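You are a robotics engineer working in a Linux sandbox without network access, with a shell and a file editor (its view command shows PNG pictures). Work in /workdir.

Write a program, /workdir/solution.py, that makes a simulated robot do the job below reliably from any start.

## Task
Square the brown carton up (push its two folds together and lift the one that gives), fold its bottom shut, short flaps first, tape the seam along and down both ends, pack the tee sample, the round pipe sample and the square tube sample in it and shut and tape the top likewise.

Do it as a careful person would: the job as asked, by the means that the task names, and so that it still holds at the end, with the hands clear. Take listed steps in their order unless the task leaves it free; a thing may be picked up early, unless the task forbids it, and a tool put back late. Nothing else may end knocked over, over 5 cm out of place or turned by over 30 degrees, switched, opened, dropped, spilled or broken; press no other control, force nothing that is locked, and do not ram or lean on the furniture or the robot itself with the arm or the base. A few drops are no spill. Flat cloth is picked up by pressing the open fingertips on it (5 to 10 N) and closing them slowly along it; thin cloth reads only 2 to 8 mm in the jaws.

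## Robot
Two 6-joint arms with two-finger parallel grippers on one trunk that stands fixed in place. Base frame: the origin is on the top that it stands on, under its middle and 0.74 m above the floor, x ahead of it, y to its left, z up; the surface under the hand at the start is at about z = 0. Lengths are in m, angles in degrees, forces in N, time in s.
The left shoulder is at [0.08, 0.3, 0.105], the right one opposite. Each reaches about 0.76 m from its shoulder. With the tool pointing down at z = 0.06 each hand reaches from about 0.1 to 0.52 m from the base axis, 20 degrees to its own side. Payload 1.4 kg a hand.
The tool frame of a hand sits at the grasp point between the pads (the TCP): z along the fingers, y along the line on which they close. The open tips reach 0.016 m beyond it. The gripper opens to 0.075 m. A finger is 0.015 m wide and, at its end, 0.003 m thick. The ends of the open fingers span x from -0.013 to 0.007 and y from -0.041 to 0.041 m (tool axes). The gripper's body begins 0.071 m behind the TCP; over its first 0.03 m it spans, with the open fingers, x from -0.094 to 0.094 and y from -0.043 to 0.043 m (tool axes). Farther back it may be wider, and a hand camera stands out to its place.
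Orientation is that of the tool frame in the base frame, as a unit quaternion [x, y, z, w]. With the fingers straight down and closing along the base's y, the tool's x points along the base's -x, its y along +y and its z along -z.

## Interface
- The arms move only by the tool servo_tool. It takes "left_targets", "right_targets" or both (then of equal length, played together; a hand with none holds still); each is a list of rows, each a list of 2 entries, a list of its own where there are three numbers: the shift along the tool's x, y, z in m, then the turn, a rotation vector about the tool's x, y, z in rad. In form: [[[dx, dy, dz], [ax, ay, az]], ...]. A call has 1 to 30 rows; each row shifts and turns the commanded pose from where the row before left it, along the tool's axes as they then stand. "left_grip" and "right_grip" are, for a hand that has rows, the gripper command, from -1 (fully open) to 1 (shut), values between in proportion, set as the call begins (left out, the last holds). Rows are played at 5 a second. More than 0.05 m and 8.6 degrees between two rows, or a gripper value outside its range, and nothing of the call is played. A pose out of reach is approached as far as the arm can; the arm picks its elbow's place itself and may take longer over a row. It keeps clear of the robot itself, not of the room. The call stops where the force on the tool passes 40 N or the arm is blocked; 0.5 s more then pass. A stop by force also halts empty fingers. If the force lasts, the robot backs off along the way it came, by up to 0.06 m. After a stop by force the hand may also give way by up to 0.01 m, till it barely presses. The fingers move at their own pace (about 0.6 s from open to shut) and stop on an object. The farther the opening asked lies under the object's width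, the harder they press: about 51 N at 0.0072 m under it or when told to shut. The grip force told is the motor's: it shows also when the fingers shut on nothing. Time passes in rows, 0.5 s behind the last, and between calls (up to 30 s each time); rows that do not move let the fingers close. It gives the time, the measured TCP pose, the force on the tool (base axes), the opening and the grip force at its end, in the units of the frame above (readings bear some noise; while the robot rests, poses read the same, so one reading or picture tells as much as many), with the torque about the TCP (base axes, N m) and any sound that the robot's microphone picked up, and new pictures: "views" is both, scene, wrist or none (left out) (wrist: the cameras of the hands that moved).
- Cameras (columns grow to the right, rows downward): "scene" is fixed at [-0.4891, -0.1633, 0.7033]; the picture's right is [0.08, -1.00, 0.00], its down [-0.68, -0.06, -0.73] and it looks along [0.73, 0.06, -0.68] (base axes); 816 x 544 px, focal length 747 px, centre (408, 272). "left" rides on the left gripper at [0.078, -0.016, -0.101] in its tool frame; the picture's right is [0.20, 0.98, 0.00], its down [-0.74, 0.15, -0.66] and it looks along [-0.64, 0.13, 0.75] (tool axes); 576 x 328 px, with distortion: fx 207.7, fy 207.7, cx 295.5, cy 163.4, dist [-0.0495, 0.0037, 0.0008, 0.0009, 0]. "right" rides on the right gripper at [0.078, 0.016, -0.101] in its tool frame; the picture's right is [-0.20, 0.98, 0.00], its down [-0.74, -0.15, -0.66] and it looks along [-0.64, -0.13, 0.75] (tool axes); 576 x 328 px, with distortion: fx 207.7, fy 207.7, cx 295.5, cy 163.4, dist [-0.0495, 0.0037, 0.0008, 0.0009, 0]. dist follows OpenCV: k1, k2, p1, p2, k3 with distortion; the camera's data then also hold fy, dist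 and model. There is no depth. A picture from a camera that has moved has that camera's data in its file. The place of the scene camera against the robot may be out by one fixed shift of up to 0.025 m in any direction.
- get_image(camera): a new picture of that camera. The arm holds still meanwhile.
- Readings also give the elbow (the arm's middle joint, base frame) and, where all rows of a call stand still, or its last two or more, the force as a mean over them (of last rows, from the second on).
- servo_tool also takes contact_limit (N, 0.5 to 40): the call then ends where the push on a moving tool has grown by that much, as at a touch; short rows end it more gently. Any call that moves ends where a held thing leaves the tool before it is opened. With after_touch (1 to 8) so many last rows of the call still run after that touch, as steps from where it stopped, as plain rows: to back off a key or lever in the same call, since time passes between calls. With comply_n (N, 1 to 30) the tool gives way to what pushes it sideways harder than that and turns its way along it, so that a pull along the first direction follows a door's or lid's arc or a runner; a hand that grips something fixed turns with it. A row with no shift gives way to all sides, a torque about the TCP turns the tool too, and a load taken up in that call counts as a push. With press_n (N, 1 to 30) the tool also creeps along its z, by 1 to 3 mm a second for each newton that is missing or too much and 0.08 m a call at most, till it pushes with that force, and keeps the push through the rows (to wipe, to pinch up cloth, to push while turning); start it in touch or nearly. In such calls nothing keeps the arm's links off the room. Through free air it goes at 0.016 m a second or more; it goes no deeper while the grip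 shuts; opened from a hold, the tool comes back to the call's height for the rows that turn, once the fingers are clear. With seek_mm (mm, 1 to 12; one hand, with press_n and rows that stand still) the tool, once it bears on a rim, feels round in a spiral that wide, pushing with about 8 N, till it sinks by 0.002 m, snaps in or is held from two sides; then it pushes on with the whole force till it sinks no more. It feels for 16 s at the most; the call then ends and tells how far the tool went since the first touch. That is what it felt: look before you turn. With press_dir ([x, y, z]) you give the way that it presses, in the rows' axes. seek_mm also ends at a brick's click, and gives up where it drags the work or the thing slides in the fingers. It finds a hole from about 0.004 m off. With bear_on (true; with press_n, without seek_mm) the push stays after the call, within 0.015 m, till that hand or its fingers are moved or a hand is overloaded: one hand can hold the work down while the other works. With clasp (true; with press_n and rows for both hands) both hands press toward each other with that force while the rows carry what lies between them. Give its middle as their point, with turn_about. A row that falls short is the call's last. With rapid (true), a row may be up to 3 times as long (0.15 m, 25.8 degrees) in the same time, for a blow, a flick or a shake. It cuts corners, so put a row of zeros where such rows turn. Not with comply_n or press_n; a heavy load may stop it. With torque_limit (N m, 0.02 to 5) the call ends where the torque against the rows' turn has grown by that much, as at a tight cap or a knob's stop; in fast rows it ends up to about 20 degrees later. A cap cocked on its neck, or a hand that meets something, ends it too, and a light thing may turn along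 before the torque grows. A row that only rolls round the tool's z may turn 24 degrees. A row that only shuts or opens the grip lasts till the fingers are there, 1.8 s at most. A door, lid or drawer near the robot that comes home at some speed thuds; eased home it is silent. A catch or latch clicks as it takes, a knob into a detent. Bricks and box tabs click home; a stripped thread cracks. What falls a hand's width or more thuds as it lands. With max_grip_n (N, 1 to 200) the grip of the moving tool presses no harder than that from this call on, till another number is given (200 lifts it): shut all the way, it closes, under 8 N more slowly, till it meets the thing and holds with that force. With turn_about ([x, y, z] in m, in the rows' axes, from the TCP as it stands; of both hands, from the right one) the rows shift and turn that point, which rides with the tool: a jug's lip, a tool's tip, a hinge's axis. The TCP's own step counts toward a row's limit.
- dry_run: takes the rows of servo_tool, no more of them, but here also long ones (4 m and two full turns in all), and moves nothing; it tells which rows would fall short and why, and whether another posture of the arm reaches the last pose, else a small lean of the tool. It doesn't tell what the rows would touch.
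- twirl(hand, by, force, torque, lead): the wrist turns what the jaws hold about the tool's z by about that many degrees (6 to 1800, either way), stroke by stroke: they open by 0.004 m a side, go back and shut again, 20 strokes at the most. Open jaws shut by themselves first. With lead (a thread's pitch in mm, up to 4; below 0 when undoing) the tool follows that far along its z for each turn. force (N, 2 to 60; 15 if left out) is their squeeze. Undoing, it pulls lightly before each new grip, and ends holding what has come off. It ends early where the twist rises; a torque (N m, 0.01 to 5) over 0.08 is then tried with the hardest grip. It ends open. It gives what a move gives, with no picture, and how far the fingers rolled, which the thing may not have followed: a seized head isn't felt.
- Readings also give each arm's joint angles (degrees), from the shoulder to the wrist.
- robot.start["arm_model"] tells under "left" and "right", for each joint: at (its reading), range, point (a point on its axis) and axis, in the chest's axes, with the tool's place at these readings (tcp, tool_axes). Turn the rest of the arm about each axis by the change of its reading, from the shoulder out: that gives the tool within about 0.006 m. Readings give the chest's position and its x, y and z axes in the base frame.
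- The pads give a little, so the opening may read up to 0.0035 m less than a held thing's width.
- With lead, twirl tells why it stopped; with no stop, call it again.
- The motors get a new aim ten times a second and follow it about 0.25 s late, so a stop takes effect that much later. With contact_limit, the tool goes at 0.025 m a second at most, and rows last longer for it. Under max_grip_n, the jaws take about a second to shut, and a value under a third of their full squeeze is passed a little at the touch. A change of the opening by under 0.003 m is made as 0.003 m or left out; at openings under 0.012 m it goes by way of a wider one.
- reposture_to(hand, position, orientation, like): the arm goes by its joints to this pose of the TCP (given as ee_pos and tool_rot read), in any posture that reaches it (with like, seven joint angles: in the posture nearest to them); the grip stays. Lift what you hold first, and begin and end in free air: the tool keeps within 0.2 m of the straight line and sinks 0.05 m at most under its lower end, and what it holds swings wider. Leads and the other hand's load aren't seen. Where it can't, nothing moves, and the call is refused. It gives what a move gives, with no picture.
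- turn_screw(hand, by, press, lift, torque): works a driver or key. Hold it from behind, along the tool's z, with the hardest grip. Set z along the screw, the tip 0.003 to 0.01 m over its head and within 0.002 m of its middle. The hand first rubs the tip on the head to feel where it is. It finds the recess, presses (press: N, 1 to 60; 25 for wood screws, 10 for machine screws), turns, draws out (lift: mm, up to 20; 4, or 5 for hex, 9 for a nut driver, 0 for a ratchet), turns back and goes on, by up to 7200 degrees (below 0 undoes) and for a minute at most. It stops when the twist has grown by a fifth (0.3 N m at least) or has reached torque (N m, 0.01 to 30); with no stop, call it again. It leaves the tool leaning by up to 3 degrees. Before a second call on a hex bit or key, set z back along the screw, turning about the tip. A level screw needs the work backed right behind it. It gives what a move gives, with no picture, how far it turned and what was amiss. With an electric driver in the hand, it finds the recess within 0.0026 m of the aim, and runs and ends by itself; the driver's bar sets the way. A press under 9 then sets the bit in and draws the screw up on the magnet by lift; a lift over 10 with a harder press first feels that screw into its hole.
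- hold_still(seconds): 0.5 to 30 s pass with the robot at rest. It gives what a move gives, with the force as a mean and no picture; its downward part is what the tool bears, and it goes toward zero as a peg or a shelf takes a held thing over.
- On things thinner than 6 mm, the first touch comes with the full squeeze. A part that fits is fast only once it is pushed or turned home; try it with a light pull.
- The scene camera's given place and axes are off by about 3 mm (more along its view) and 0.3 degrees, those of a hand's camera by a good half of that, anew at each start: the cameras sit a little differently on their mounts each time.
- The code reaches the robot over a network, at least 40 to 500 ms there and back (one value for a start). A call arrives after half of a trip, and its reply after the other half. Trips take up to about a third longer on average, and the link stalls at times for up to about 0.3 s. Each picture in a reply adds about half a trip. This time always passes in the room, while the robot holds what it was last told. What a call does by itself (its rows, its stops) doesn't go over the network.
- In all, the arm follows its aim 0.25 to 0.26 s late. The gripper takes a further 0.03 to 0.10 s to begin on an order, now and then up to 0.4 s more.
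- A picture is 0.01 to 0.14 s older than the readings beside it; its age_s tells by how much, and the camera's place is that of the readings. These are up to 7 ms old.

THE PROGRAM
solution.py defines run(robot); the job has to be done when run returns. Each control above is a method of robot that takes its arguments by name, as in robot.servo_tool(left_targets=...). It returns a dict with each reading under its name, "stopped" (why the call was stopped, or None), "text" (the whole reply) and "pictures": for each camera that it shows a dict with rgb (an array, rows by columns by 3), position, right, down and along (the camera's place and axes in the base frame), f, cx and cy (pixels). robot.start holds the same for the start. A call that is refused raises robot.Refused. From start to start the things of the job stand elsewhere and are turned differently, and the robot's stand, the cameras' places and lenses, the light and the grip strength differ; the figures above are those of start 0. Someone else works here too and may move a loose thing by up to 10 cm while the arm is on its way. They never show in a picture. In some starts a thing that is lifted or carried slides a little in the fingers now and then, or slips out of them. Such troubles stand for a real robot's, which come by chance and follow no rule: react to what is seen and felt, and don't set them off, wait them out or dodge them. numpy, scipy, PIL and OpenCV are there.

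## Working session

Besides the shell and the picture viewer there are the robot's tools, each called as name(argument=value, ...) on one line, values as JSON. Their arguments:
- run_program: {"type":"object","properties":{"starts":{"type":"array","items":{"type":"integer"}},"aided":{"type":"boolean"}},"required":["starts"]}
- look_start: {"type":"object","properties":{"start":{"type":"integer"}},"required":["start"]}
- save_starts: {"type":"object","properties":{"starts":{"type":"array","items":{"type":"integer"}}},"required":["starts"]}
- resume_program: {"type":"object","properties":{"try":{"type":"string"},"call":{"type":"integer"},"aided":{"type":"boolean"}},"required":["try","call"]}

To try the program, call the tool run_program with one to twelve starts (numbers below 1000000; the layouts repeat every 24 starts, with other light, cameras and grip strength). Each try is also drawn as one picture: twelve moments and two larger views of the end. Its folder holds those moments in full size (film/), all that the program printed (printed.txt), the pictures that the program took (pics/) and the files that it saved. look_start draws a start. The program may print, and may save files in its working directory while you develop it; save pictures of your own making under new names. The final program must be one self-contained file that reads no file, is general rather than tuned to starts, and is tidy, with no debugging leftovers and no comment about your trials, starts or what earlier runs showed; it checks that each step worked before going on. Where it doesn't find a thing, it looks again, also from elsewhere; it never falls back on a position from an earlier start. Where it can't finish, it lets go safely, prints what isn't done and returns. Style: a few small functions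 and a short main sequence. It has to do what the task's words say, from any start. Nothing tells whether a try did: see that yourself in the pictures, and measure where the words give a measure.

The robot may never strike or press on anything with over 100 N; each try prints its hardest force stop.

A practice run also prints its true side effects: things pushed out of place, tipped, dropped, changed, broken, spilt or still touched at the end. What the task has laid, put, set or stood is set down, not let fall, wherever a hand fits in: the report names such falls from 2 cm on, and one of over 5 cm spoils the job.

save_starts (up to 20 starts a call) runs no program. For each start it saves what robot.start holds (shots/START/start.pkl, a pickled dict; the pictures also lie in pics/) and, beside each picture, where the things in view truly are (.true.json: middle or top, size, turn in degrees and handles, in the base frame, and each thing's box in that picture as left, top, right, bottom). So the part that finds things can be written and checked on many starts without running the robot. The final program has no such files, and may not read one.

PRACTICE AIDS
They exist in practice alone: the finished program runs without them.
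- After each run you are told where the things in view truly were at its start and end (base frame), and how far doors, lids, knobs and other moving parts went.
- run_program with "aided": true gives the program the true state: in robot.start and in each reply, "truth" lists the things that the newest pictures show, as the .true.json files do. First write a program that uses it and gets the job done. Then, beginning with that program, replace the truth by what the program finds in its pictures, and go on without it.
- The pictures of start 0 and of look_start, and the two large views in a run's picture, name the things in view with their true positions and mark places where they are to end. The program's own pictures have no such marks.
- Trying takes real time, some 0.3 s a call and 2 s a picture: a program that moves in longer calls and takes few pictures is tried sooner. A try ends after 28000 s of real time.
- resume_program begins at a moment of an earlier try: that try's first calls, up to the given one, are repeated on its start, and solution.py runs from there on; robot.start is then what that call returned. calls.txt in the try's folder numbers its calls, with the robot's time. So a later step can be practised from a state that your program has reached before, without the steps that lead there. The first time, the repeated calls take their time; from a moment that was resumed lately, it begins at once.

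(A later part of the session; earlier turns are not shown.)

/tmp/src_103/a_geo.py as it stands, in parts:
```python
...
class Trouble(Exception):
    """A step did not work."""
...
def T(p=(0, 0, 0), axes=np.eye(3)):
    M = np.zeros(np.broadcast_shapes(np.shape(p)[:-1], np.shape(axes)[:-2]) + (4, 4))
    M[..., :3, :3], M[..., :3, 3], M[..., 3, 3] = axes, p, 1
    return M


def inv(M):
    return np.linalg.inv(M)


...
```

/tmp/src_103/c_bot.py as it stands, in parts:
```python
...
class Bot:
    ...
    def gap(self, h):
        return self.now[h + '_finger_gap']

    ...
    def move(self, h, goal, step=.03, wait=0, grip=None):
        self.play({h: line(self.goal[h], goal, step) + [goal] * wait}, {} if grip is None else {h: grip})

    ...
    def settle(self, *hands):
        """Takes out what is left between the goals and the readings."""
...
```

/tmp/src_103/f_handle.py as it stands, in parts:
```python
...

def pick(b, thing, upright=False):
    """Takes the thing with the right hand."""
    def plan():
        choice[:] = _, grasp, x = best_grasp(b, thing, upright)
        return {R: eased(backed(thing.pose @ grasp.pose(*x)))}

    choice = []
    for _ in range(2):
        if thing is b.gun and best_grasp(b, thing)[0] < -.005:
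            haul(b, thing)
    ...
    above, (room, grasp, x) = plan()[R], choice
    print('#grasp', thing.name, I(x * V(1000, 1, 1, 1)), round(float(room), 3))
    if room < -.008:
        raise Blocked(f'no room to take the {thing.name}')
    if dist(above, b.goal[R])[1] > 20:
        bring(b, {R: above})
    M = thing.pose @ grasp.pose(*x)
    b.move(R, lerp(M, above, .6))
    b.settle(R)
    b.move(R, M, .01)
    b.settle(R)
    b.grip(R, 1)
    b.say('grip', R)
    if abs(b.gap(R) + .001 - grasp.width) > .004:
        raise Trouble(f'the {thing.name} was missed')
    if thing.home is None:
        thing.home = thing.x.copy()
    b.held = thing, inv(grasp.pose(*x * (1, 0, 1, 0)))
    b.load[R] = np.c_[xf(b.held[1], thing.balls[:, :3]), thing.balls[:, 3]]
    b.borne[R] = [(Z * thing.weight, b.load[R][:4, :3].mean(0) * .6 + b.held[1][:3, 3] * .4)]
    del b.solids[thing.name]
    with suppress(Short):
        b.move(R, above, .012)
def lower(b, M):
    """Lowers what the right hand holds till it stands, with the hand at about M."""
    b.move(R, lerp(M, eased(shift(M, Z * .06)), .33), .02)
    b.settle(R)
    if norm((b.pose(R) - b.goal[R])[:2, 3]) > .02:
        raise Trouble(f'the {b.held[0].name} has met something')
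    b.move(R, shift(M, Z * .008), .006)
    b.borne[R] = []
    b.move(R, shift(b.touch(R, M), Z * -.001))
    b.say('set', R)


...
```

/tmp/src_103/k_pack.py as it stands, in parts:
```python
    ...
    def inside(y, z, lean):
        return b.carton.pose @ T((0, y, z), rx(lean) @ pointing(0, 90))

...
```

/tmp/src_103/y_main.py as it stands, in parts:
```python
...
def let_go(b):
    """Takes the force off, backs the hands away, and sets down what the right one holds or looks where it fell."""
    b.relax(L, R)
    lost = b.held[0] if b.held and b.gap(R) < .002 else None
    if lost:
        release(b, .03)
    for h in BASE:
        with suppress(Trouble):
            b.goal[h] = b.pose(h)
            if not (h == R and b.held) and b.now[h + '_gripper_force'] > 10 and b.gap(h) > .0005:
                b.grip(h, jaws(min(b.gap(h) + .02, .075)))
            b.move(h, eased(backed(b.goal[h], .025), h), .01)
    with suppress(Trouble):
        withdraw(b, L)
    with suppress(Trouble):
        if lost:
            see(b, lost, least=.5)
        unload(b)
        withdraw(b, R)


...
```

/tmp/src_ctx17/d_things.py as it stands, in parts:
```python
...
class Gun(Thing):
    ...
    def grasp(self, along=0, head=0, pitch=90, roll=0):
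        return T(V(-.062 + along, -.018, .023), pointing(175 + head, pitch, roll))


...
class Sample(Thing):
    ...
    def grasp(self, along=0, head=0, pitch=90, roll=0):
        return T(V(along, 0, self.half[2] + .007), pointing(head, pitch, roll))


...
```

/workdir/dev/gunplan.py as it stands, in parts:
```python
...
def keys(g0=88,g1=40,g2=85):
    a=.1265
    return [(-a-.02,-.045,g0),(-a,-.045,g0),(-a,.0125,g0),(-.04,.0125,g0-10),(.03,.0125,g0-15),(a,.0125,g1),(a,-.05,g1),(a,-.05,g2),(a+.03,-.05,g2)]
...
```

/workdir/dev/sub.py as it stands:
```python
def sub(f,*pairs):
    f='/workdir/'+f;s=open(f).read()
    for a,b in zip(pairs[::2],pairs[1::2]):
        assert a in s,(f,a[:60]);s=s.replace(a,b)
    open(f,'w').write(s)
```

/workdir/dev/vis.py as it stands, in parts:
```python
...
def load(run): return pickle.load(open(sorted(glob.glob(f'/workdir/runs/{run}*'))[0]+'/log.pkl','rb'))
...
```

```bash
cd /workdir; ls runs/103_start218; ls runs/103_start218/pics | wc -l; ls runs/103_start218/film; sed -n 1,5p runs/103_start218/calls.txt | cut -c1-200; wc -l runs/103_start218/calls.txt
```

```text
calls.txt
film
film.png
pics
printed.txt
solution.py
582
00_0s.png
01_513s.png
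02_999s.png
03_1221s.png
04_1390s.png
05_1560s.png
06_1756s.png
07_1863s.png
08_1986s.png
09_1996s.png
10_2022s.png
11_2054s.png
1 0.1 s get_image
2 0.3 s get_image
3 0.4 s get_image
4 8.2 s servo_tool
5 10.4 s servo_tool
1420 runs/103_start218/calls.txt
```

View /workdir/runs/103_start218/film.png

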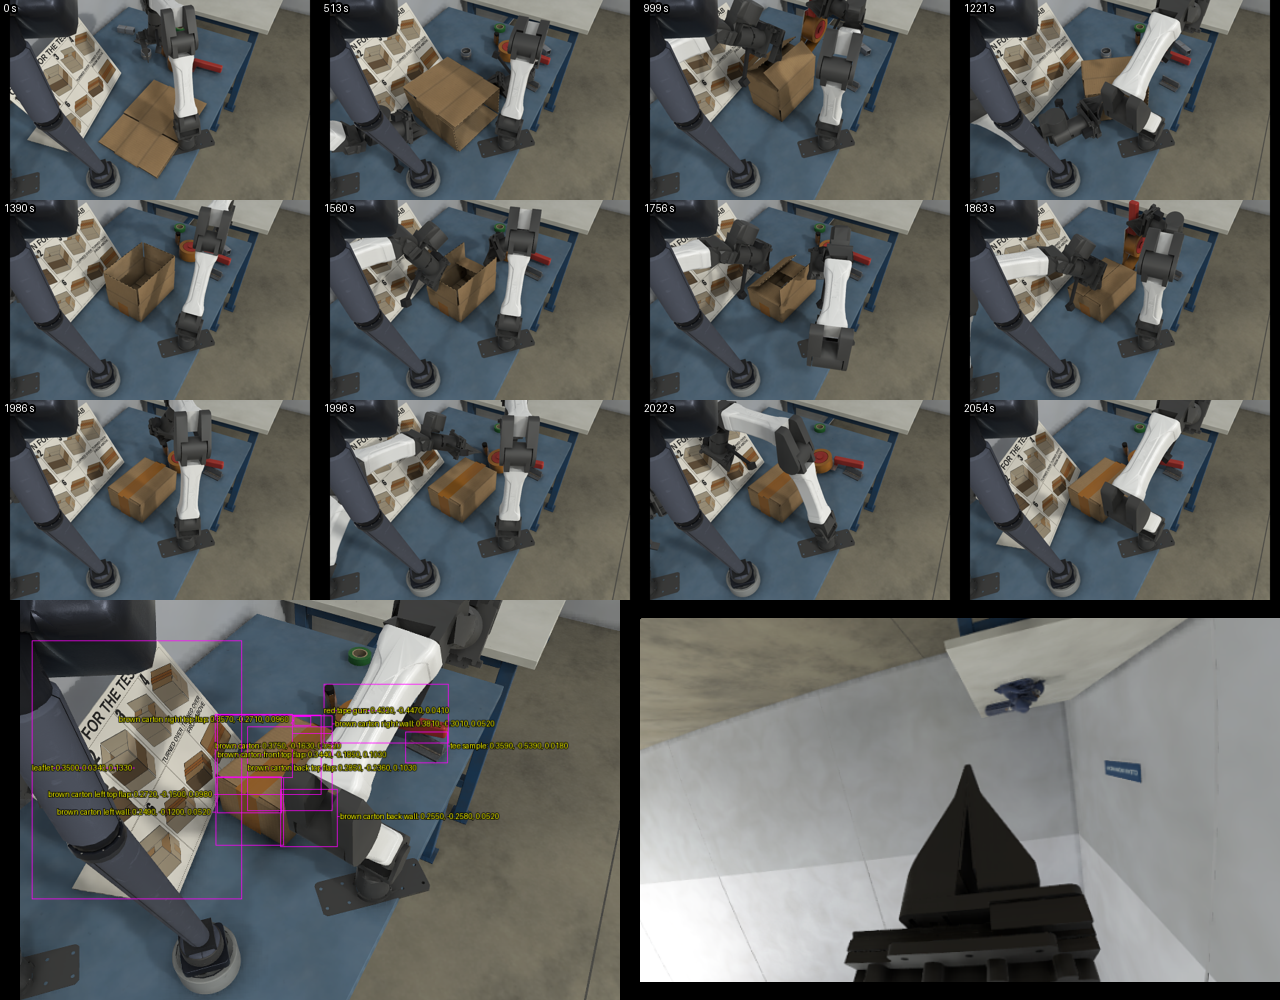

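```bash
cd /workdir; ls runs/103_start218/pics | head -8; python3 - <<'E'
import re,glob,os
c={int(l.split()[0]):(float(l.split()[1]),l.split()[3]) for l in open('runs/103_start218/calls.txt')}
P=sorted(glob.glob('runs/103_start218/pics/*.png'))
print(len(P))
import json
print(json.load(open(P[5][:-4]+'.json')).keys())
g=[n for n in c if c[n][1]=='get_image']
print(len(g))
print([(os.path.basename(p)[:-4]) for p in P[:8]])
print(' '.join(f'{n}:{c[n][0]:.0f}' for n in g if 1150<c[n][0]<1560))
print([(n,c[n]) for n in c if c[n][1]=='reposture_to'])
E
```

```text
000_left.json
000_left.png
000_right.json
000_right.png
000_scene.json
000_scene.png
001_scene.json
001_scene.png
291
dict_keys(['position', 'right', 'down', 'along', 'f', 'cx', 'cy', 'fy', 'dist', 'model', 'age_s'])
288
['000_left', '000_right', '000_scene', '001_scene', '002_right', '003_left', '010_left', '013_right']
768:1156 769:1156 770:1156 784:1174 785:1174 786:1174 789:1186 790:1186 791:1187 801:1200 802:1201 803:1201 808:1220 809:1221 810:1221 826:1248 827:1248 828:1248 830:1253 831:1253 832:1253 835:1259 836:1259 837:1259 848:1278 849:1278 850:1278 880:1311 881:1311 882:1311 885:1318 886:1318 889:1328 890:1328 891:1328 904:1350 905:1350 906:1350 939:1384 940:1384 941:1384 944:1390 945:1390 948:1398 949:1398 950:1398 974:1430 975:1430 976:1430 977:1430 978:1430 979:1430 982:1435 983:1435 984:1436 996:1454 997:1455 998:1455 1035:1501 1036:1501 1037:1501 1062:1542 1063:1542 1064:1542 1068:1559 1069:1559 1070:1560
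[(222, (352.3, 'reposture_to')), (223, (353.1, 'reposture_to'))]
```

```bash
cd /workdir; cat > /tmp/sheet.py <<'E'
import sys,glob,os,cv2,numpy as np
run,cam,a,z=sys.argv[1],sys.argv[2],int(sys.argv[3]),int(sys.argv[4]);w=int(sys.argv[5]) if len(sys.argv)>5 else 320
P=sorted([(int(os.path.basename(p).split('_')[0]),p) for c in cam.split(',') for p in glob.glob(f'/workdir/runs/{run}/pics/*_{c}.png')])
P=[(n,p) for n,p in P if a<=n<=z]
ims=[]
for n,p in P:
    im=cv2.imread(p)
    if 'scene' in p and os.environ.get('CROP','1')=='1': im=im[:400,200:800]
    im=cv2.resize(np.uint8(255*(im/255)**.75),(w,w*2//3),interpolation=cv2.INTER_AREA);cv2.putText(im,str(n),(3,16),0,.55,(0,255,255),2);ims.append(im)
k=1280//w
while len(ims)%k: ims.append(0*ims[0])
cv2.imwrite('/tmp/sheet.png',np.vstack([np.hstack(ims[i:i+k]) for i in range(0,len(ims),k)]));print(len(P))
E
python3 /tmp/sheet.py 103_start218 scene 820 1070
```

```text
19
```

View /tmp/sheet.png

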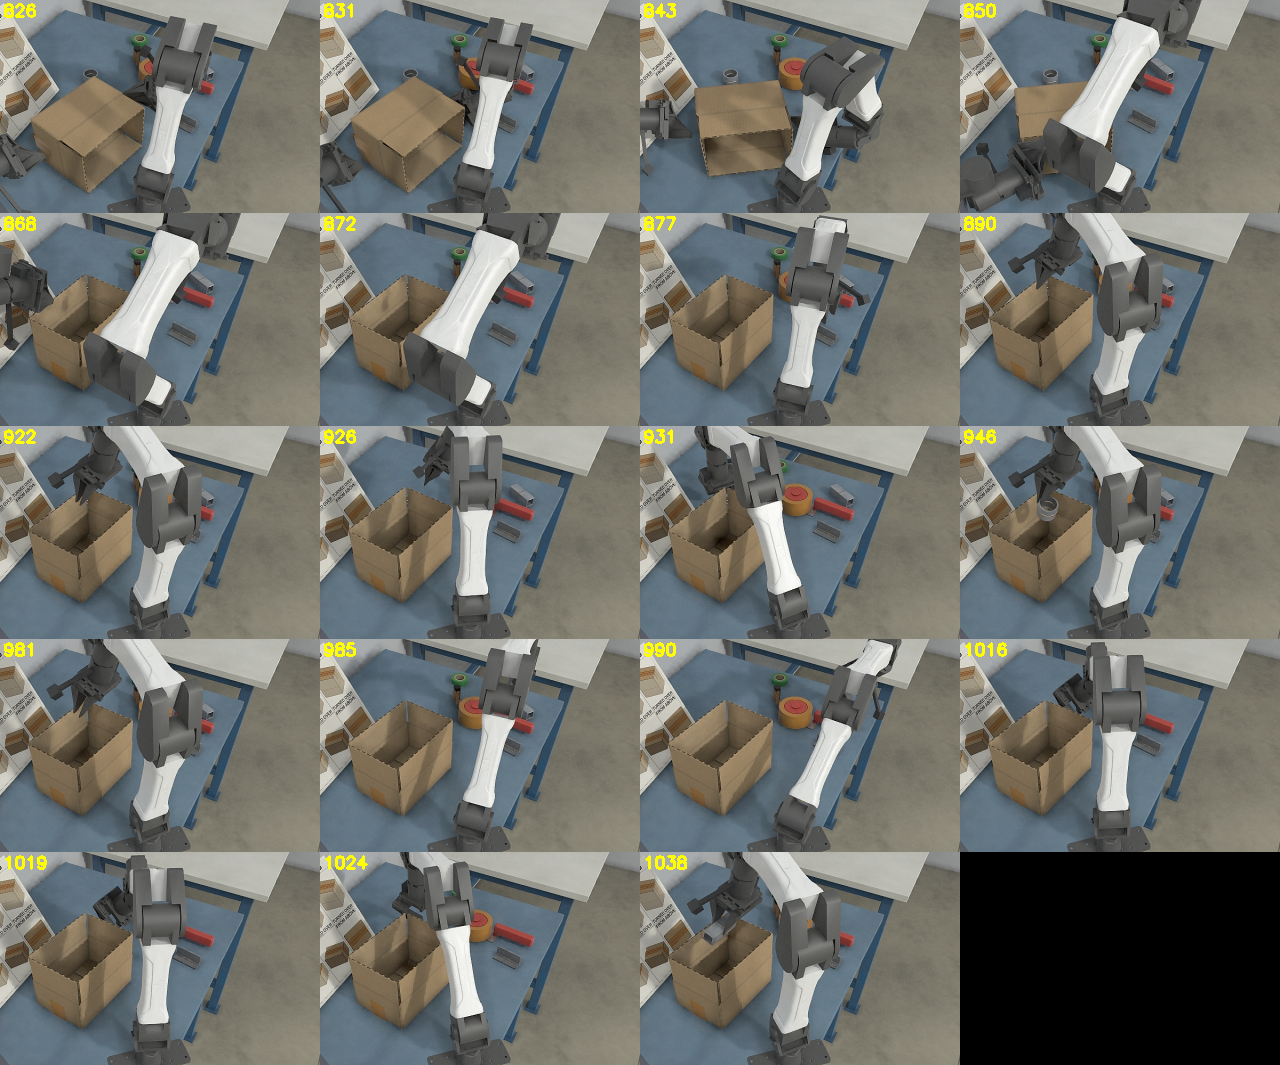

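```bash
cd /workdir; python3 /tmp/sheet.py 103_start218 right 866 925 426; cat src/d_things.py | sed -n 1,260p
```

```text
6


# ---------------------------------------------------------------- the things

LONG, SHORT, FLAP, WALL = .11, .075, .075, .004     # half sides within the carton, a flap's length, the card
LYING, BOTTOM_UP, UPRIGHT = 0, .127, .053           # the height of the middle of the walls
SHUT = V(94, 90, 94, 90)
HINGE = V(.0465, .0505, .0465, .0505)               # from the middle of the walls to the hinge of each flap


class Grasp:
    """Jaws that open so far and shut to this width, in the frame S on a thing.

    The hand may vary its place along S, its head, its pitch and its roll by the span."""

    def __init__(self, S, pitch, span, width, opening, aside=0):
        self.S, self.usual, self.span = S, (0, 0, pitch, 0), span
        self.width, self.opening, self.aside = width, opening, aside

    def pose(self, along, head, pitch, roll):
        return self.S @ T(V(along, 0, 0), pointing(head, pitch, roll)) @ T(Y * self.aside)


class Thing:
    """Something on the bench at x (place, turn and what else may vary), with shapes, their poses and colour probes.

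    A probe is a set of points with a score each for bench, card, orange, red, green and plain."""
    spread, span, parts = V(.02, .02, 8), V(.13, .13, 30), T()[None]
    home = None                                     # where it was before the robot moved it
    contrast = 1                                    # how much of its outline stands out

    def __init__(self, *x):
        self.x = V(*x)

    @property
    def pose(self):
        return flat(*self.x[:3])

    def poses(self, x):
        return np.broadcast_to(flat(*x) @ self.parts, (len(self.shapes), 4, 4))

    def solids(self, x):
        return [solid(M, s.normals, s.offsets) for s, M in zip(self.shapes, self.poses(x))]


class Leaflet(Thing):
    """Its face leans back over a foot."""
    name, contrast, parts = 'leaflet', .58, T([(0, -.0965, 0), (0, 0, 0)], rx(V(-26.8, 0)))
    shapes = [block((-.21, 0, 0), (.21, .001, .297), PLAIN, .02),
              block((-.21, -.096, 0), (.21, .096, .001), PLAIN, .02)]
    probes = [(xf(parts[0], grid(np.linspace(-.2, .2, 9), [0], np.linspace(.008, .285, 7))), (-2, .5, .5, 0, -1, .5)),
              (xf(parts[0], grid([-.15, -.05, .05, .15], [0], [.05, .07, .17, .19])), (-1, .8, .8, 0, -1, -.4)),
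              (xf(parts[0], grid(np.linspace(-.2, .2, 9), [0], [.008])), (-1, -.5, -1, -1, -1, .4)),
              (grid(np.linspace(-.24, .24, 11), [-.112], [0]), (.7, .3, 0, 0, 0, -.7)),
              (grid([-.235, .235], [-.1, -.08], [0]), (.5, .2, 0, 0, 0, -.5))]

    def solids(self, x):
        return [solid(flat(*x), [X, -X, Z, (0, -.893, .451), (0, .977, .214), -Y], [.21, .21, .266, .087, .094, .097])]


class Gun(Thing):
    name = 'tape gun'
    shapes = [drum(.038, .01, .053, .005, .053, ORANGE), drum(.038, .01, .037, .005, .055, RED),
              block((-.153, -.028, .015), (-.028, -.006, .043), RED, .008)]
    probes = [(grid(np.linspace(-.145, -.04, 8), [-.017], [.035]), (-.5, -.5, 0, 1, -.5, -.3)),
              (grid([.02, .056], [-.008, .028], [.055]), (-.3, -.3, 0, .6, -.3, -.2)),
              (rz(np.arange(0, 360, 45))[:, :, 0] * .045 + (.038, .01, .052), (-.4, 0, .6, 0, -.4, -.2))]

    balls = np.array([(.141, -.05, .029, .028), (.093, -.021, .029, .03), (.038, .01, .029, .058)]
                     + [(x, -.017, .029, .022) for x in (-.04, -.075, -.11, -.14)])
    weight, span = 4.2, V(.13, .13, 60)

    def solids(self, x):
        return [box(flat(*x), (-.154, -.03, 0), (0, 0, .045)), box(flat(*x), (-.02, -.063, 0), (.154, .063, .058))]

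    def grasps(self, upright):
        return [Grasp(T((-.062, -.018, .023), rz(175)), 80, (.008, 1, 15, 28), .022, .06)]


class Carton(Thing):
    """x goes on with the angle of its walls and those of its upper flaps. It lies as long as its height is 0."""
    name, height, lower = 'carton', LYING, np.zeros(4)
    spread = V(.02, .02, 8, 6, 2, 2, 2, 2)
    shapes = ([block((0, -w, -h), (WALL, w, h), CARD) for w, h in zip((SHORT, LONG) * 2, HINGE)]
              + [block((-WALL / 2, WALL - w, 0), (WALL / 2, w - WALL, FLAP), CARD) for w in (SHORT, LONG) * 4])

    def but(self, pose=None, angle=None, upper=None, **others):
        """A guess at the carton after a change."""
        guess = copy(self)
        guess.x = np.r_[self.x[:3] if pose is None else (*pose[:2, 3], yaw_of(pose)),
                        self.x[3] if angle is None else angle, self.x[4:] if upper is None else upper]
        vars(guess).update({'spread': Carton.spread, **others})
        return guess

    def folded(self, flap, angle):
        this = np.arange(8) == 4 + flap
        return self.but(upper=np.where(this, angle, self.x)[4:], spread=np.where(this, 7, Carton.spread))

    def poses(self, x):
        """Poses of the walls (facing +x, +y, -x, -y), their upper flaps and their lower flaps."""
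        side = rz(-x[3])[:, 0] * SHORT
        middle = T(Z * self.height) if self.height else T(ry(-x[3])[:, 0] * SHORT + Z * WALL, rx(-90))
        walls = flat(*x[:3]) @ middle @ T([X * LONG, -side, -X * LONG, side], rz(V(90 - x[3], 90, 270 - x[3], 270)))
        return np.concatenate([walls] + [walls @ T(axes=rx(a)) @ T(V(WALL / 2, 0, HINGE), ry(-bent))
                                         for a, bent in ((0, x[4:]), (180, self.lower))])

    @property
    def probes(self):
        P = marks(self.shapes, self.poses(np.r_[0, 0, 0, self.x[3:]]))
        middle, half = (P.max(0) + P.min(0)) / 2, (P.max(0) - P.min(0)) / 2
        rim = grid(*[np.linspace(-1, 1, 7)] * 2, [0])
        return [(middle + (P[::len(P) // 70] - middle) * .9, (-1.5, 1, 1, 0, -.5, -.5)),
                (rim[abs(rim).max(1) == 1] * (half + .012) + middle * (1, 1, 0), (.3, -.3, 0, 0, 0, 0))]


class Sample(Thing):
    """A grey piece of metal; half is half its size, and width is what the jaws hold of it."""
    spread, span, weight = V(.015, .015, 15), V(.13, .13, 90), 1

    @property
    def probes(self):
        ring = grid(*[np.linspace(-1, 1, 5)] * 2, [0])
        P = marks(self.shapes, self.poses(np.zeros(3)))
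        return [(P[::3] * .8 + Z * .003, (-1, -1, -1, -1, -1, 1)),
                (ring[abs(ring).max(1) == 1] * (self.half + .007), (.5, 0, 0, 0, 0, -.5))]

    @property
    def balls(self):
        return V(V(-1, 0, 1) * (self.half[0] - self.half[1]), 0, self.half[2], self.half[1] + .004)

    def solids(self, x):
        return [box(flat(*x), self.half * (-1, -1, 0), self.half * (1, 1, 2))]

    def grasps(self, upright):
        z, span = (self.half[2] * 2 - .003, (.001, 1, 7, 3)) if upright else (self.half[2] + .007, (.018, 28, 55, 12))
        return [Grasp(T(Z * z, rz(head)), 90, span, self.width, self.width + .04) for head in (0, 180)]


class Tee(Sample):
    name, half, width = 'tee sample', V(.04, .024, .018), .005
    shapes = [block((-.04, -.024, 0), (.04, .024, .005), PLAIN, .006),
              block((-.04, -.0025, 0), (.04, .0025, .036), PLAIN, .006)]


class Pipe(Sample):
    name, half = 'round pipe sample', V(.024, .024, .019)
    shapes = [drum(0, 0, .024, 0, .038, PLAIN)]

    def grasps(self, upright):
        """Upright, it is taken by its wall."""
        z, *way = (.036, (.0001, 90, 7, 3), .006, .024, .022) if upright else (.026, (.0001, 90, 55, 12), .048, .075)
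        return [Grasp(T(Z * z, rz(head - self.x[2])), 90, *way) for head in (0, 180)]


class Tube(Sample):
    name, half, width = 'square tube sample', V(.045, .015, .015), .03
    shapes = [block((-.045, -.015, 0), (.045, .015, .03), PLAIN, .006)]


class Held(Thing):
    """A thing in a hand that is at a known pose; x is by how much it has slipped and turned there."""
    spread = V(.004, .004, .004, 2.5, 6, 2.5)

    def __init__(self, hand, thing, hold):
        super().__init__(*np.zeros(6))
        self.hand, self.shapes, self.hold = hand, thing.shapes, hold

    def slipped(self, x):
        return T(x[:3], rot(rad(x[3:]))) @ self.hold

    def poses(self, x):
        return np.broadcast_to(self.hand @ self.slipped(x), (len(self.shapes), 4, 4))


def locate(b, thing, views, x, play):
    """Fits the thing's numbers and the robot's misreadings together; gives the share of outline met first."""
    n, strain = len(x), np.zeros(len(DOUBT))
    for h, pushes in b.push.items():
        strain[SLOT[h]:][:9] = sum(norm(force) for force, _ in pushes + b.borne[h]) / 15
    doubt = b.doubt + np.diag(DOUBT * strain) ** 2
    screens = () if isinstance(thing, (Carton, Leaflet)) else (Carton.name, Leaflet.name)
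    for view in views:
        view.screens = [part for name in screens for part in b.solids.get(name, [])]
    x, spread, share = refine(views, thing.shapes, lambda x: (thing.poses(x[:n]), [v.camera(x[n:]) for v in views]),
                              np.r_[x, b.fix], block_diag(np.diag(thing.spread ** 2), doubt), play)
    return share, x[:n], x[n:], spread[n:, n:]


def merit(b, thing, views, fit):
    """The share of outline that a fit meets. Where the outline is faint, the colours count as well."""
    b.align(views)
    return fit[0] + (1 - thing.contrast) / 3 * suit(views, thing.probes, flat(*fit[1][:3])[None])[0]


def seek(b, thing, views, span, play):
    """The best fit for the thing within the span around where it was last."""
    def vacant(x, y):
        return outside(V(x, y, .003)[..., None, :], .008, taken) > 0

    taken = b.obstacles([thing.name, 'clutter', 'wall']) if isinstance(thing, Sample) else []
    fit = locate(b, thing, views, thing.x, play)
    if fit[0] > (.7 * thing.contrast if norm(fit[1][:2] - thing.x[:2]) < .015 else .85) and vacant(*fit[1][:2]):
        return fit
    b.align(views)
    span, step, probes = V(*span), np.minimum(V(*span) / 4, (.025, .025, 12)), thing.probes
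    x = optimise(lambda *x: suit(views, probes, flat(*x)) + 9 * vacant(*x[:2]), thing.x[:3], span, step,
                 int(np.prod(1 + 2 * span / step)))
    fits = [(share * vacant(*x[:2]), x, *rest)
            for share, x, *rest in (fit, locate(b, thing, views, np.r_[x, thing.x[3:]], play))]
    return max(fits, key=lambda fit: merit(b, thing, views, fit))


def note(b, thing):
    b.solids[thing.name] = thing.solids(thing.x)


def find(b, guesses, views, span=None, play=.02, least=.3):
    """Gives that guess at a thing which the views bear out best, in doubt the first, and notes where it is."""
    fits = [(seek(b, guess, views, span or guess.span, play), guess) for guess in guesses]
    (share, x, fix, doubt), thing = max(fits, key=lambda fit: fit[0][0] + .015 * (fit[1] is guesses[0]))
    if share < least * thing.contrast ** (1 if norm(x[:2] - thing.x[:2]) < .03 else .5):
        return None
    thing.x, thing.share = x, share
    note(b, thing)
    if share > .7 and not b.held and not any(b.push.values()):
        b.correct(fix, doubt)
    return thing
```

View /tmp/sheet.png

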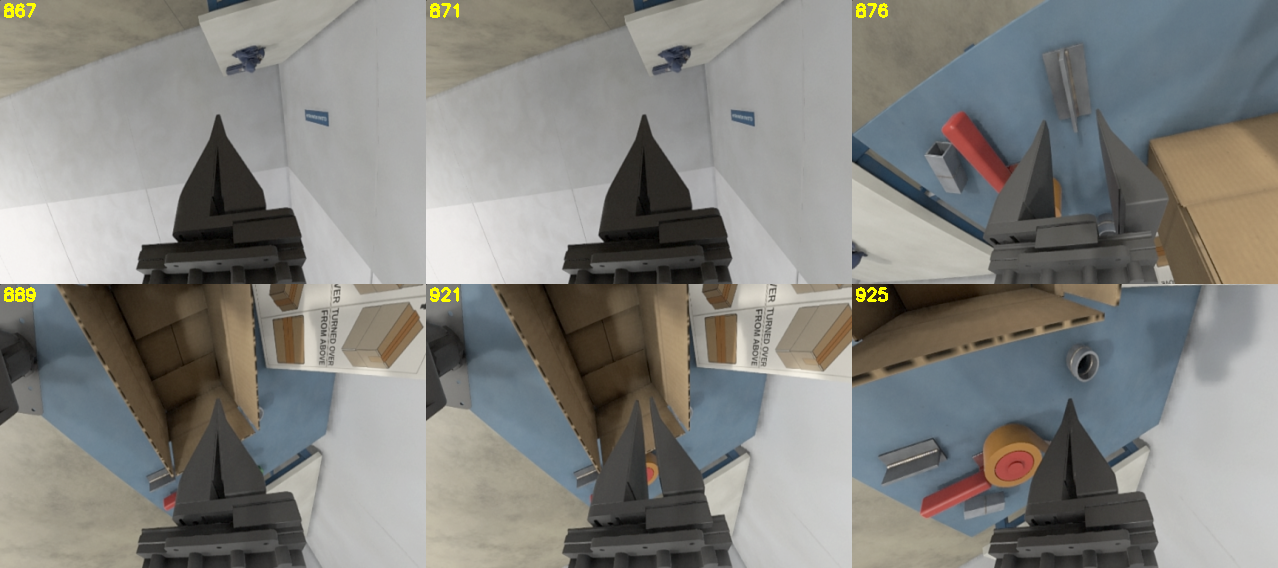

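```bash
cd /workdir; sed -n 886,940p runs/103_start218/calls.txt | tr '\n' ';'; echo; cat > /tmp/gaps.py <<'E'
exec(open('/workdir/dev/vis.py').read())
for d in sorted(glob.glob('/workdir/runs/099_*'))+sorted(glob.glob('/workdir/runs/098_*')):
    lg=pickle.load(open(d+'/log.pkl','rb'));m=lg['marks'];L_=lg['log']
    out=[]
    for a,z in(('s6','s7'),('s7','s8'),('s8','s9')):
        rs=[e['r'] for e in L_ if m[a]['n']<e['n']<=m[z]['n']]
        g=[(round(r['right_finger_gap']*1000,1),round(r['right_gripper_force'])) for r in rs]
        h=[x for x,f in g if f>20 and x>.8];e=[x for x,f in g if f>20 and x<=.8]
        out.append(f"held {min(h)}..{max(h)} empty {min(e,default=None)}..{max(e,default=None)}")
    print(d[-11:],' | '.join(out))
E
python3 /tmp/gaps.py; grep -n "def check_hold" -A22 src/i_tape.py; sed -n 200,330p src/c_bot.py
```

```text
886 1317.6 s get_image;887 1321.7 s servo_tool;888 1327.8 s servo_tool;889 1327.9 s get_image;890 1328.3 s get_image;891 1328.4 s get_image;892 1330.2 s servo_tool;893 1331.0 s servo_tool;894 1331.8 s servo_tool;895 1332.6 s servo_tool;896 1334.0 s servo_tool;897 1334.8 s servo_tool;898 1335.7 s servo_tool;899 1336.7 s servo_tool;900 1338.3 s servo_tool;901 1339.9 s servo_tool;902 1348.0 s servo_tool;903 1349.6 s servo_tool;904 1349.7 s get_image;905 1349.8 s get_image;906 1350.0 s get_image;907 1351.3 s servo_tool;908 1352.3 s servo_tool;909 1353.2 s servo_tool;910 1354.0 s servo_tool;911 1354.8 s servo_tool;912 1356.4 s servo_tool;913 1357.2 s servo_tool;914 1358.0 s servo_tool;915 1358.8 s servo_tool;916 1360.2 s servo_tool;917 1361.0 s servo_tool;918 1361.8 s servo_tool;919 1363.1 s servo_tool;920 1363.9 s servo_tool;921 1364.7 s servo_tool;922 1365.5 s servo_tool;923 1366.5 s servo_tool;924 1367.3 s servo_tool;925 1368.2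 s servo_tool;926 1369.2 s servo_tool;927 1370.0 s servo_tool;928 1371.0 s servo_tool;929 1372.2 s servo_tool;930 1373.4 s servo_tool;931 1374.6 s servo_tool;932 1375.4 s servo_tool;933 1377.0 s servo_tool;934 1378.4 s servo_tool;935 1379.7 s servo_tool;936 1381.1 s servo_tool;937 1382.7 s servo_tool;938 1383.9 s servo_tool;939 1384.0 s get_image;940 1384.2 s get_image;
099_start30 held 4.7..4.7 empty 0.0..0.0 | held 7.1..7.2 empty None..None | held 29.8..29.8 empty None..None
099_start39 held 4.8..4.8 empty 0.0..0.0 | held 5.3..47.0 empty 0.0..0.0 | held 29.8..29.8 empty None..None
099_start42 held 4.7..4.7 empty 0.0..0.0 | held 5.8..47.0 empty None..None | held 29.8..29.9 empty None..None
099_start48 held 4.6..4.6 empty 0.0..0.0 | held 5.4..47.7 empty None..None | held 29.8..29.8 empty None..None
099_start49 held 4.7..4.7 empty 0.0..0.0 | held 7.4..7.5 empty None..None | held 29.8..29.8 empty None..None
099_start57 held 4.6..4.6 empty 0.0..0.0 | held 7.0..7.3 empty None..None | held 29.7..30.0 empty None..None
099_start58 held 4.7..4.7 empty 0.0..0.0 | held 5.3..5.5 empty 0.0..0.0 | held 29.7..29.7 empty None..None
099_start59 held 4.7..4.7 empty 0.0..0.0 | held 6.5..6.7 empty 0.0..0.0 | held 29.9..29.9 empty 0.0..0.0
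099_start61 held 4.6..4.6 empty 0.0..0.0 | held 5.6..47.0 empty None..None | held 29.8..29.8 empty None..None
099_start62 held 4.6..4.7 empty 0.0..0.0 | held 7.0..7.0 empty None..None | held 29.8..29.8 empty None..None
099_start67 held 4.6..21.7 empty 0.0..0.0 | held 5.7..6.1 empty None..None | held 29.6..29.6 empty None..None
099_start71 held 4.6..4.7 empty 0.0..0.0 | held 6.1..6.8 empty None..None | held 29.6..29.6 empty None..None
098_start26 held 4.8..4.8 empty 0.0..0.0 | held 5.8..47.4 empty None..None | held 29.8..29.8 empty None..None
098_start27 held 4.5..4.5 empty 0.0..0.0 | held 5.4..5.7 empty None..None | held 29.7..29.7 empty 0.0..0.0
098_start29 held 4.8..4.8 empty 0.0..0.0 | held 5.4..46.9 empty None..None | held 29.9..29.9 empty None..None
098_start31 held 4.7..4.8 empty 0.0..0.0 | held 5.7..47.7 empty None..None | held 29.8..29.8 empty None..None
098_start32 held 4.7..4.7 empty 0.0..0.0 | held 5.5..47.6 empty 0.0..0.0 | held 21.8..29.9 empty None..None
098_start36 held 4.6..4.6 empty 0.0..0.0 | held 5.5..5.7 empty None..None | held 21.8..29.7 empty 0.0..0.0
098_start40 held 4.6..4.6 empty 0.0..0.0 | held 5.6..5.9 empty None..None | held 29.7..29.7 empty 0.0..0.0
098_start41 held 4.6..4.6 empty 0.0..0.0 | held 6.7..6.7 empty None..None | held 29.6..29.9 empty None..None
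098_start43 held 4.6..21.7 empty 0.0..0.0 | held 5.9..6.3 empty None..None | held 29.7..29.7 empty None..None
098_start44 held 4.7..4.7 empty 0.0..0.0 | held 5.5..5.7 empty None..None | held 21.9..29.8 empty None..None
098_start47 held 4.7..4.7 empty 0.0..0.0 | held 5.8..6.1 empty None..None | held 29.7..29.9 empty None..None
098_start70 held 4.8..4.8 empty 0.0..0.0 | held 5.4..5.4 empty 0.0..0.0 | held 29.8..29.8 empty 0.0..0.0
19:def check_hold(b):
20-    """Looks how the gun sits in the fingers."""
21-    load, b.load[R] = b.load[R], NOTHING
22-    views, b.load[R] = b.look(), load
23-    held = Held(b.pose(R), *b.held)
24-    share, x, _, _ = locate(b, held, views, held.x, .02)
25-    print('#hold', round(share, 2), I(x * V(1000, 1000, 1000, 1, 1, 1)))
26-    if share < .3 or b.gap(R) < .015:
27-        raise Trouble('the tape gun has slipped')
28-    b.held = b.gun, held.slipped(x)
29-
30-
31-def hold_seam(b):
32-    """The open left hand presses both long flaps flat, and leans against the gun that is to come."""
33-    c = b.carton
34-    b.move(L, on_top(c, -.04, 0, .045, 0, 42), .01)
35-    for z, ahead, down, gap in ((.025, 0, 4, .06), (.01, .5, 10, .049), (0, 2, 14, .042)):
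36-        b.push[L] = [(c.pose[:3, :3] @ V(ahead, 0, -down), END)]
37-        b.play({L: line(b.goal[L], on_top(c, -.04, 0, z, 0, 45), .004)}, {L: jaws(gap)})
38-    b.bear(L, c.pose[:3, :3] @ V(3, 0, -17 if c.height == UPRIGHT else -19))
39-    b.say('hold', L)
40-    b.carton = see(b, c.but(upper=np.full(4, 90)))
41-
        """Plays the paths against some load, and pushes on till these hands have got to their ends."""
        rest = {h: [self.goal[h]] for h in BASE if self.push[h]}
        for _ in range(tries):
            self.play({**rest, **paths})
            for h in paths:
                self.bias[h][0] = np.clip(self.bias[h][0] + .7 * self.lag(h), -BIAS, BIAS)
            if all(dist(self.pose(h), self.goal[h])[0] < within for h in paths):
                return True
            paths = {h: [self.goal[h]] for h in paths}
        return False

    def relax(self, *hands):
        for h in hands:
            self.push[h], self.bias[h] = [], np.zeros((2, 6))

    def touch(self, h, goal, early=.008, far=.02):
        """Creeps to the goal and on until something holds the hand back; gives the pose there."""
        way = unit(goal[:3, 3] - self.goal[h][:3, 3])
        self.move(h, shift(goal, -way * early), .008)
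        least = np.inf
        for _ in range(int((early + far) / .004) + 1):
            lag = (self.goal[h] - self.pose(h))[:3, 3] @ way
            least = min(least, lag)
            if lag - least > .005:
                break
            self.nudge(h, way * .004, .002)
        return self.pose(h)

    def balls(self, h, q, gap=None):
        return arm_balls(h, q, np.vstack([hand_balls(h, self.gap(h) if gap is None else gap), self.load[h]]))

    def obstacles(self, skip=()):
        return [part for name, parts in self.solids.items() if name not in skip for part in parts]

    def apart(self, h, q, others, gap=None):
        """How far the arm stays from the other one at any of these poses of its hand."""
        P, r, _, _ = self.balls(h, q, gap)
        Q, t, _, _ = self.balls(OTHER[h], ik(OTHER[h], others)[0], gap)
        return (norm(P[..., None, None, :] - Q, axis=-1) - r[:, None, None] - t).min((-1, -2, -3)) - .015

    def own_room(self, h, q, gap=None, alone=False):
        """How far the arm stays from the robot itself, both truly and by the robot's own reckoning."""
        P, r, s, e = self.balls(h, q, gap)
        read = self.balls(h, q - self.offsets(h), gap)[0] + BUILT[h] - BASE[h]
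        fixed = {**off_stand(P, r), 'read': np.minimum(*map(off_stand(read, r).get, ('foot', 'pole')))}
        own = np.minimum(fixed.pop(h), to_segment(P, s, e) - .039 - r)[..., :-11]
        gaps = [g.min(-1) for g in fixed.values()] + [own.min(-1) - .005]
        return np.min(gaps if alone else gaps + [self.apart(h, q, [self.goal[OTHER[h]]], gap)], 0)

    def room(self, h, q, skip=(), gap=None, more=(), tips=0):
        """How much room the arm has all round; tips is added to that of the fingertips and under what they hold."""
        P, r, _, _ = self.balls(h, q, gap)
        r[:2] -= tips
        things = outside(P, r, self.obstacles(skip) + list(more))
        r[9:-11] -= 2 * tips
        return np.min([self.own_room(h, q, gap, 'arm' in skip), things, (P[..., 2] - r).min(-1) + .008], 0)

    def fit(self, h, poses, skip=(), gap=0, more=(), force=None):
        """How well the arm fits at all of these tool poses, also while it exerts the force: above 0 where it does."""
        q, margin = ik(h, np.stack(np.broadcast_arrays(*poses), -3))
        gaps = [(margin - 3) / 400, self.room(h, q, skip, gap, more, .03)]
        if force is not None:
            q = q + lead(h, q, force[..., None, :])
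            gaps += [self.own_room(h, q, gap, True) + .01, (np.minimum(q - LO[h], HI[h] - q).min(-1) + 3) / 400]
        return np.min(gaps, 0).min(-1)

    def route(self, h, a, z, gap):
        """Joint angles to pass on a free way from a to z."""
        ends = [(self.room(h, q, gap=gap), q[2], fk(h, q)[:3, 3]) for q in (a, z)]

        def free(u, v, need, bent=40):
            q = np.linspace(u, v, 30)
            M, _, _, _, c = chain(h, q)
            for room, elbow, p in ends:
                away = norm(M[..., :3, 3] - p, axis=-1)
                need, bent = np.minimum(need, room - .003 + .2 * away), np.minimum(bent, elbow - 2 + 50 * away)
            outward = ((c - BASE[h]) * rz(q[..., 0])[..., 0]).sum(-1)
            return ((self.room(h, q, gap=gap) > need) & (outward > .048) & (q[..., 2] > bent)).all(0)

        if free(a, z, .03):
            return [z]
        rng, weight = np.random.default_rng(0), V(1.5, 1.5, 1, .6, .5, .4)
        for need, spread in ((.035, .8), (.03, 1.3), (.022, 1), (.015, 1.5), (.008, 1), (.002, .6)):
            via = a + (z - a) * rng.choice([0, .3, .5, .7, 1], (1500, 1))
            via += (rng.normal(size=via.shape) * 22 + V(0, -12, -6, 0, 0, 0)) * spread * rng.uniform(.2, 1, (1500, 1))
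            via = np.clip(via, LO[h] + 8, HI[h] - 8)
            via = via[self.room(h, via, gap=gap) > need][:250]
            first, last = via[free(via * 0 + a, via, need)], via[free(via, via * 0 + z, need)]
            u, v = np.repeat(first, len(last), 0), np.tile(last, (len(first), 1))
            cost = sum(norm(d * weight, axis=-1) for d in (u - a, v - u, z - v))
            for batch in np.array_split(np.argsort(cost)[:600], 6) if len(cost) > 5 else ():
                good = batch[free(u[batch], v[batch], need)]
                if len(good):
                    return [u[good[0]], v[good[0]], z]
        raise Blocked(f'no free way for the {h} hand')

    def back_off(self, h):
        """Moves the hand a little in the way that gives it most room."""
        ways = grid(*[(-1, 0, 1)] * 3)
        poses = shift(self.goal[h], ways / norm(ways, axis=1).clip(1)[:, None] * V(.008, .016, .03)[:, None, None])
        q, margin = ik(h, poses)
        room = np.minimum(self.room(h, q), np.where(margin < min(3, margin[0, 13] - .5), -1, 1))
        self.move(h, poses[-1, (room.sum(0) + .002 * ways[:, 2]).argmax()], .012)

    def travel(self, h, goal, gap=None):
        """Goes to the goal by a way that keeps clear of everything known. Where it falls short, it sets out anew."""
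        for _ in range(2):
            with suppress(Short):
                return self.set_out(h, goal, gap)
            if self.borne[h] and (V(*dist(self.goal[h], goal)) < (.025, 8)).all():      # there, but sagging
                return
            with suppress(Short):
                self.back_off(h)
        self.set_out(h, goal, gap)

    def set_out(self, h, goal, gap):
        z, margin = ik(h, goal)
        if margin < 0:
            raise Blocked(f'the {h} hand cannot reach there')
        for _ in range(2):
            if self.room(h, ik(h, self.goal[h])[0]) < 0 and dist(self.goal[h], goal)[0] > .03:
                self.back_off(h)
        way = [ik(h, self.goal[h])[0]]
        way += self.route(h, way[0], z, gap)
        self.bias[h] *= 0
        pace = 1 / (1 + sum(norm(force) for force, _ in self.borne[h]) / 4)
        path = [M for u, v in zip(way, way[1:]) for M in joint_line(h, u, v, pace)] + [goal]
        if gap is None or abs(gap - self.gap(h)) < .003:
            return self.play({h: path})
        self.play({h: path[:3]})
        self.play({h: path[2:]}, {h: jaws(gap)})
```

```bash
cd /workdir; cat > /tmp/hand.py <<'E'
import json,sys,numpy as np
C=np.array([[-.2,.98,0],[-.74,-.15,-.66],[-.64,-.13,.75]]).T
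for f in sys.argv[1:]:
    j=json.load(open(f));A=np.array([j['right'],j['down'],j['along']]).T;Rt=A@np.linalg.inv(C);p=np.array(j['position'])-Rt@[.078,.016,-.101]
    print(f[-14:],np.round(p,3),'x',np.round(Rt[:,0],2),'y',np.round(Rt[:,1],2),'z',np.round(Rt[:,2],2))
E
python3 /tmp/hand.py runs/103_start218/pics/{876,889,930,989}_right.json; python3 - <<'E'
import cv2,numpy as np
r='/workdir/runs/103_start218/pics/'
import glob
print(sorted(glob.glob(r+'87*png')))
a=cv2.imread(r+'876_right.png');b=cv2.imread(r+'877_scene.png')[100:428,240:816];c=cv2.imread(r+'872_scene.png')[100:428,240:816];d=cv2.imread(r+'931_scene.png')[100:428,240:816]
cv2.imwrite('/tmp/sheet.png',np.uint8(255*(np.vstack([np.hstack([a,b]),np.hstack([c,d])])/255)**.75))
E
```

```text
876_right.json [ 0.298 -0.496  0.093] x [-0.79 -0.62  0.02] y [-0.62  0.78  0.03] z [-0.03  0.01 -1.  ]
889_right.json [ 0.319 -0.202  0.241] x [-0.64  0.77 -0.  ] y [0.73 0.61 0.32] z [ 0.25  0.2  -0.95]
930_right.json [ 0.538 -0.281  0.093] x [ 0.23 -0.97  0.08] y [-0.96 -0.24 -0.13] z [ 0.15 -0.04 -0.99]
989_right.json [ 0.489 -0.661  0.073] x [-0.72 -0.29 -0.64] y [-0.32  0.94 -0.07] z [ 0.63  0.16 -0.76]
['/workdir/runs/103_start218/pics/870_left.png', '/workdir/runs/103_start218/pics/871_right.png', '/workdir/runs/103_start218/pics/872_scene.png', '/workdir/runs/103_start218/pics/875_left.png', '/workdir/runs/103_start218/pics/876_right.png', '/workdir/runs/103_start218/pics/877_scene.png']
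```

View /tmp/sheet.png

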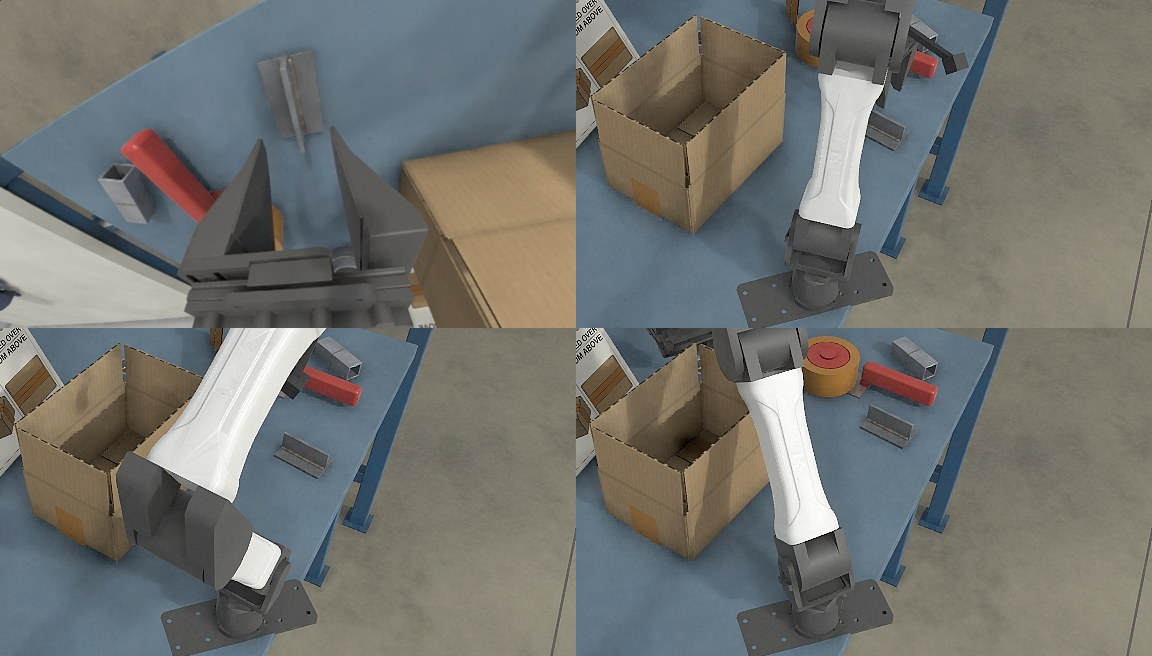

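```bash
cd /workdir; python3 - <<'E'
exec(open('dev/sub.py').read())
sub('src/f_handle.py',"""    if abs(b.gap(R) + .001 - grasp.width) > .004:
""","""    if empty(b) or abs(b.gap(R) + .001 - grasp.width) > .004:
""","""    with suppress(Short):
        b.move(R, above, .012)
""","""    with suppress(Short):
        b.move(R, above, .012)
    still_held(b)
""","""def pick(b, thing, upright=False):
""","""def empty(b):
    return b.gap(R) < .002


def still_held(b):
    if empty(b):
        raise Trouble(f'the {b.held[0].name} has slipped out')


def pick(b, thing, upright=False):
""","""    \"\"\"Lowers what the right hand holds till it stands, with the hand at about M.\"\"\"
""","""    \"\"\"Lowers what the right hand holds till it stands, with the hand at about M.\"\"\"
    still_held(b)
""")
sub('src/y_main.py',"b.held and b.gap(R) < .002 else","b.held and empty(b) else")
sub('src/k_pack.py',"""    b.settle(R)
    M = inside(y""","""    still_held(b)
    b.settle(R)
    M = inside(y""")
E
grep -n "empty\b" src/*.py; cat > /tmp/inside.py <<'E'
import sys,glob,os,cv2,json,numpy as np
# for each run: right-camera pictures taken from above the carton while packing; show the last two
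ims=[]
for d in sorted(glob.glob(f'/workdir/runs/{sys.argv[1]}_*')):
    P=sorted((int(os.path.basename(p).split('_')[0]),p) for p in glob.glob(d+'/pics/*_right.json'))
    C=np.array([[-.2,.98,0],[-.74,-.15,-.66],[-.64,-.13,.75]]).T;good=[]
    for n,p in P:
        j=json.load(open(p));Rt=np.array([j['right'],j['down'],j['along']]).T@np.linalg.inv(C);t=np.array(j['position'])-Rt@[.078,.016,-.101]
        if abs(t[2]-.24)<.015 and np.hypot(t[0]-.32,t[1]+.205)<.04 and Rt[2,2]<-.9: good.append((n,p))
    n,p=good[-1];im=cv2.imread(p[:-4]+'png')[:230,130:430];im=np.uint8(255*(im/255)**.6);cv2.putText(im,f'{d.split("start")[1]} #{n} {len(good)}',(3,222),0,.55,(0,255,255),2);ims.append(im)
while len(ims)%4: ims.append(0*ims[0])
cv2.imwrite('/tmp/sheet.png',np.vstack([np.hstack(ims[i:i+4]) for i in range(0,len(ims),4)]))
E
python3 /tmp/inside.py 103
```

```text
src/f_handle.py:93:    """The robot as it would be with empty hands, and with these obstacles changed."""
src/f_handle.py:151:def empty(b):
src/f_handle.py:156:    if empty(b):
src/f_handle.py:184:    if empty(b) or abs(b.gap(R) + .001 - grasp.width) > .004:
src/y_main.py:21:    lost = b.held[0] if b.held and empty(b) else None
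```

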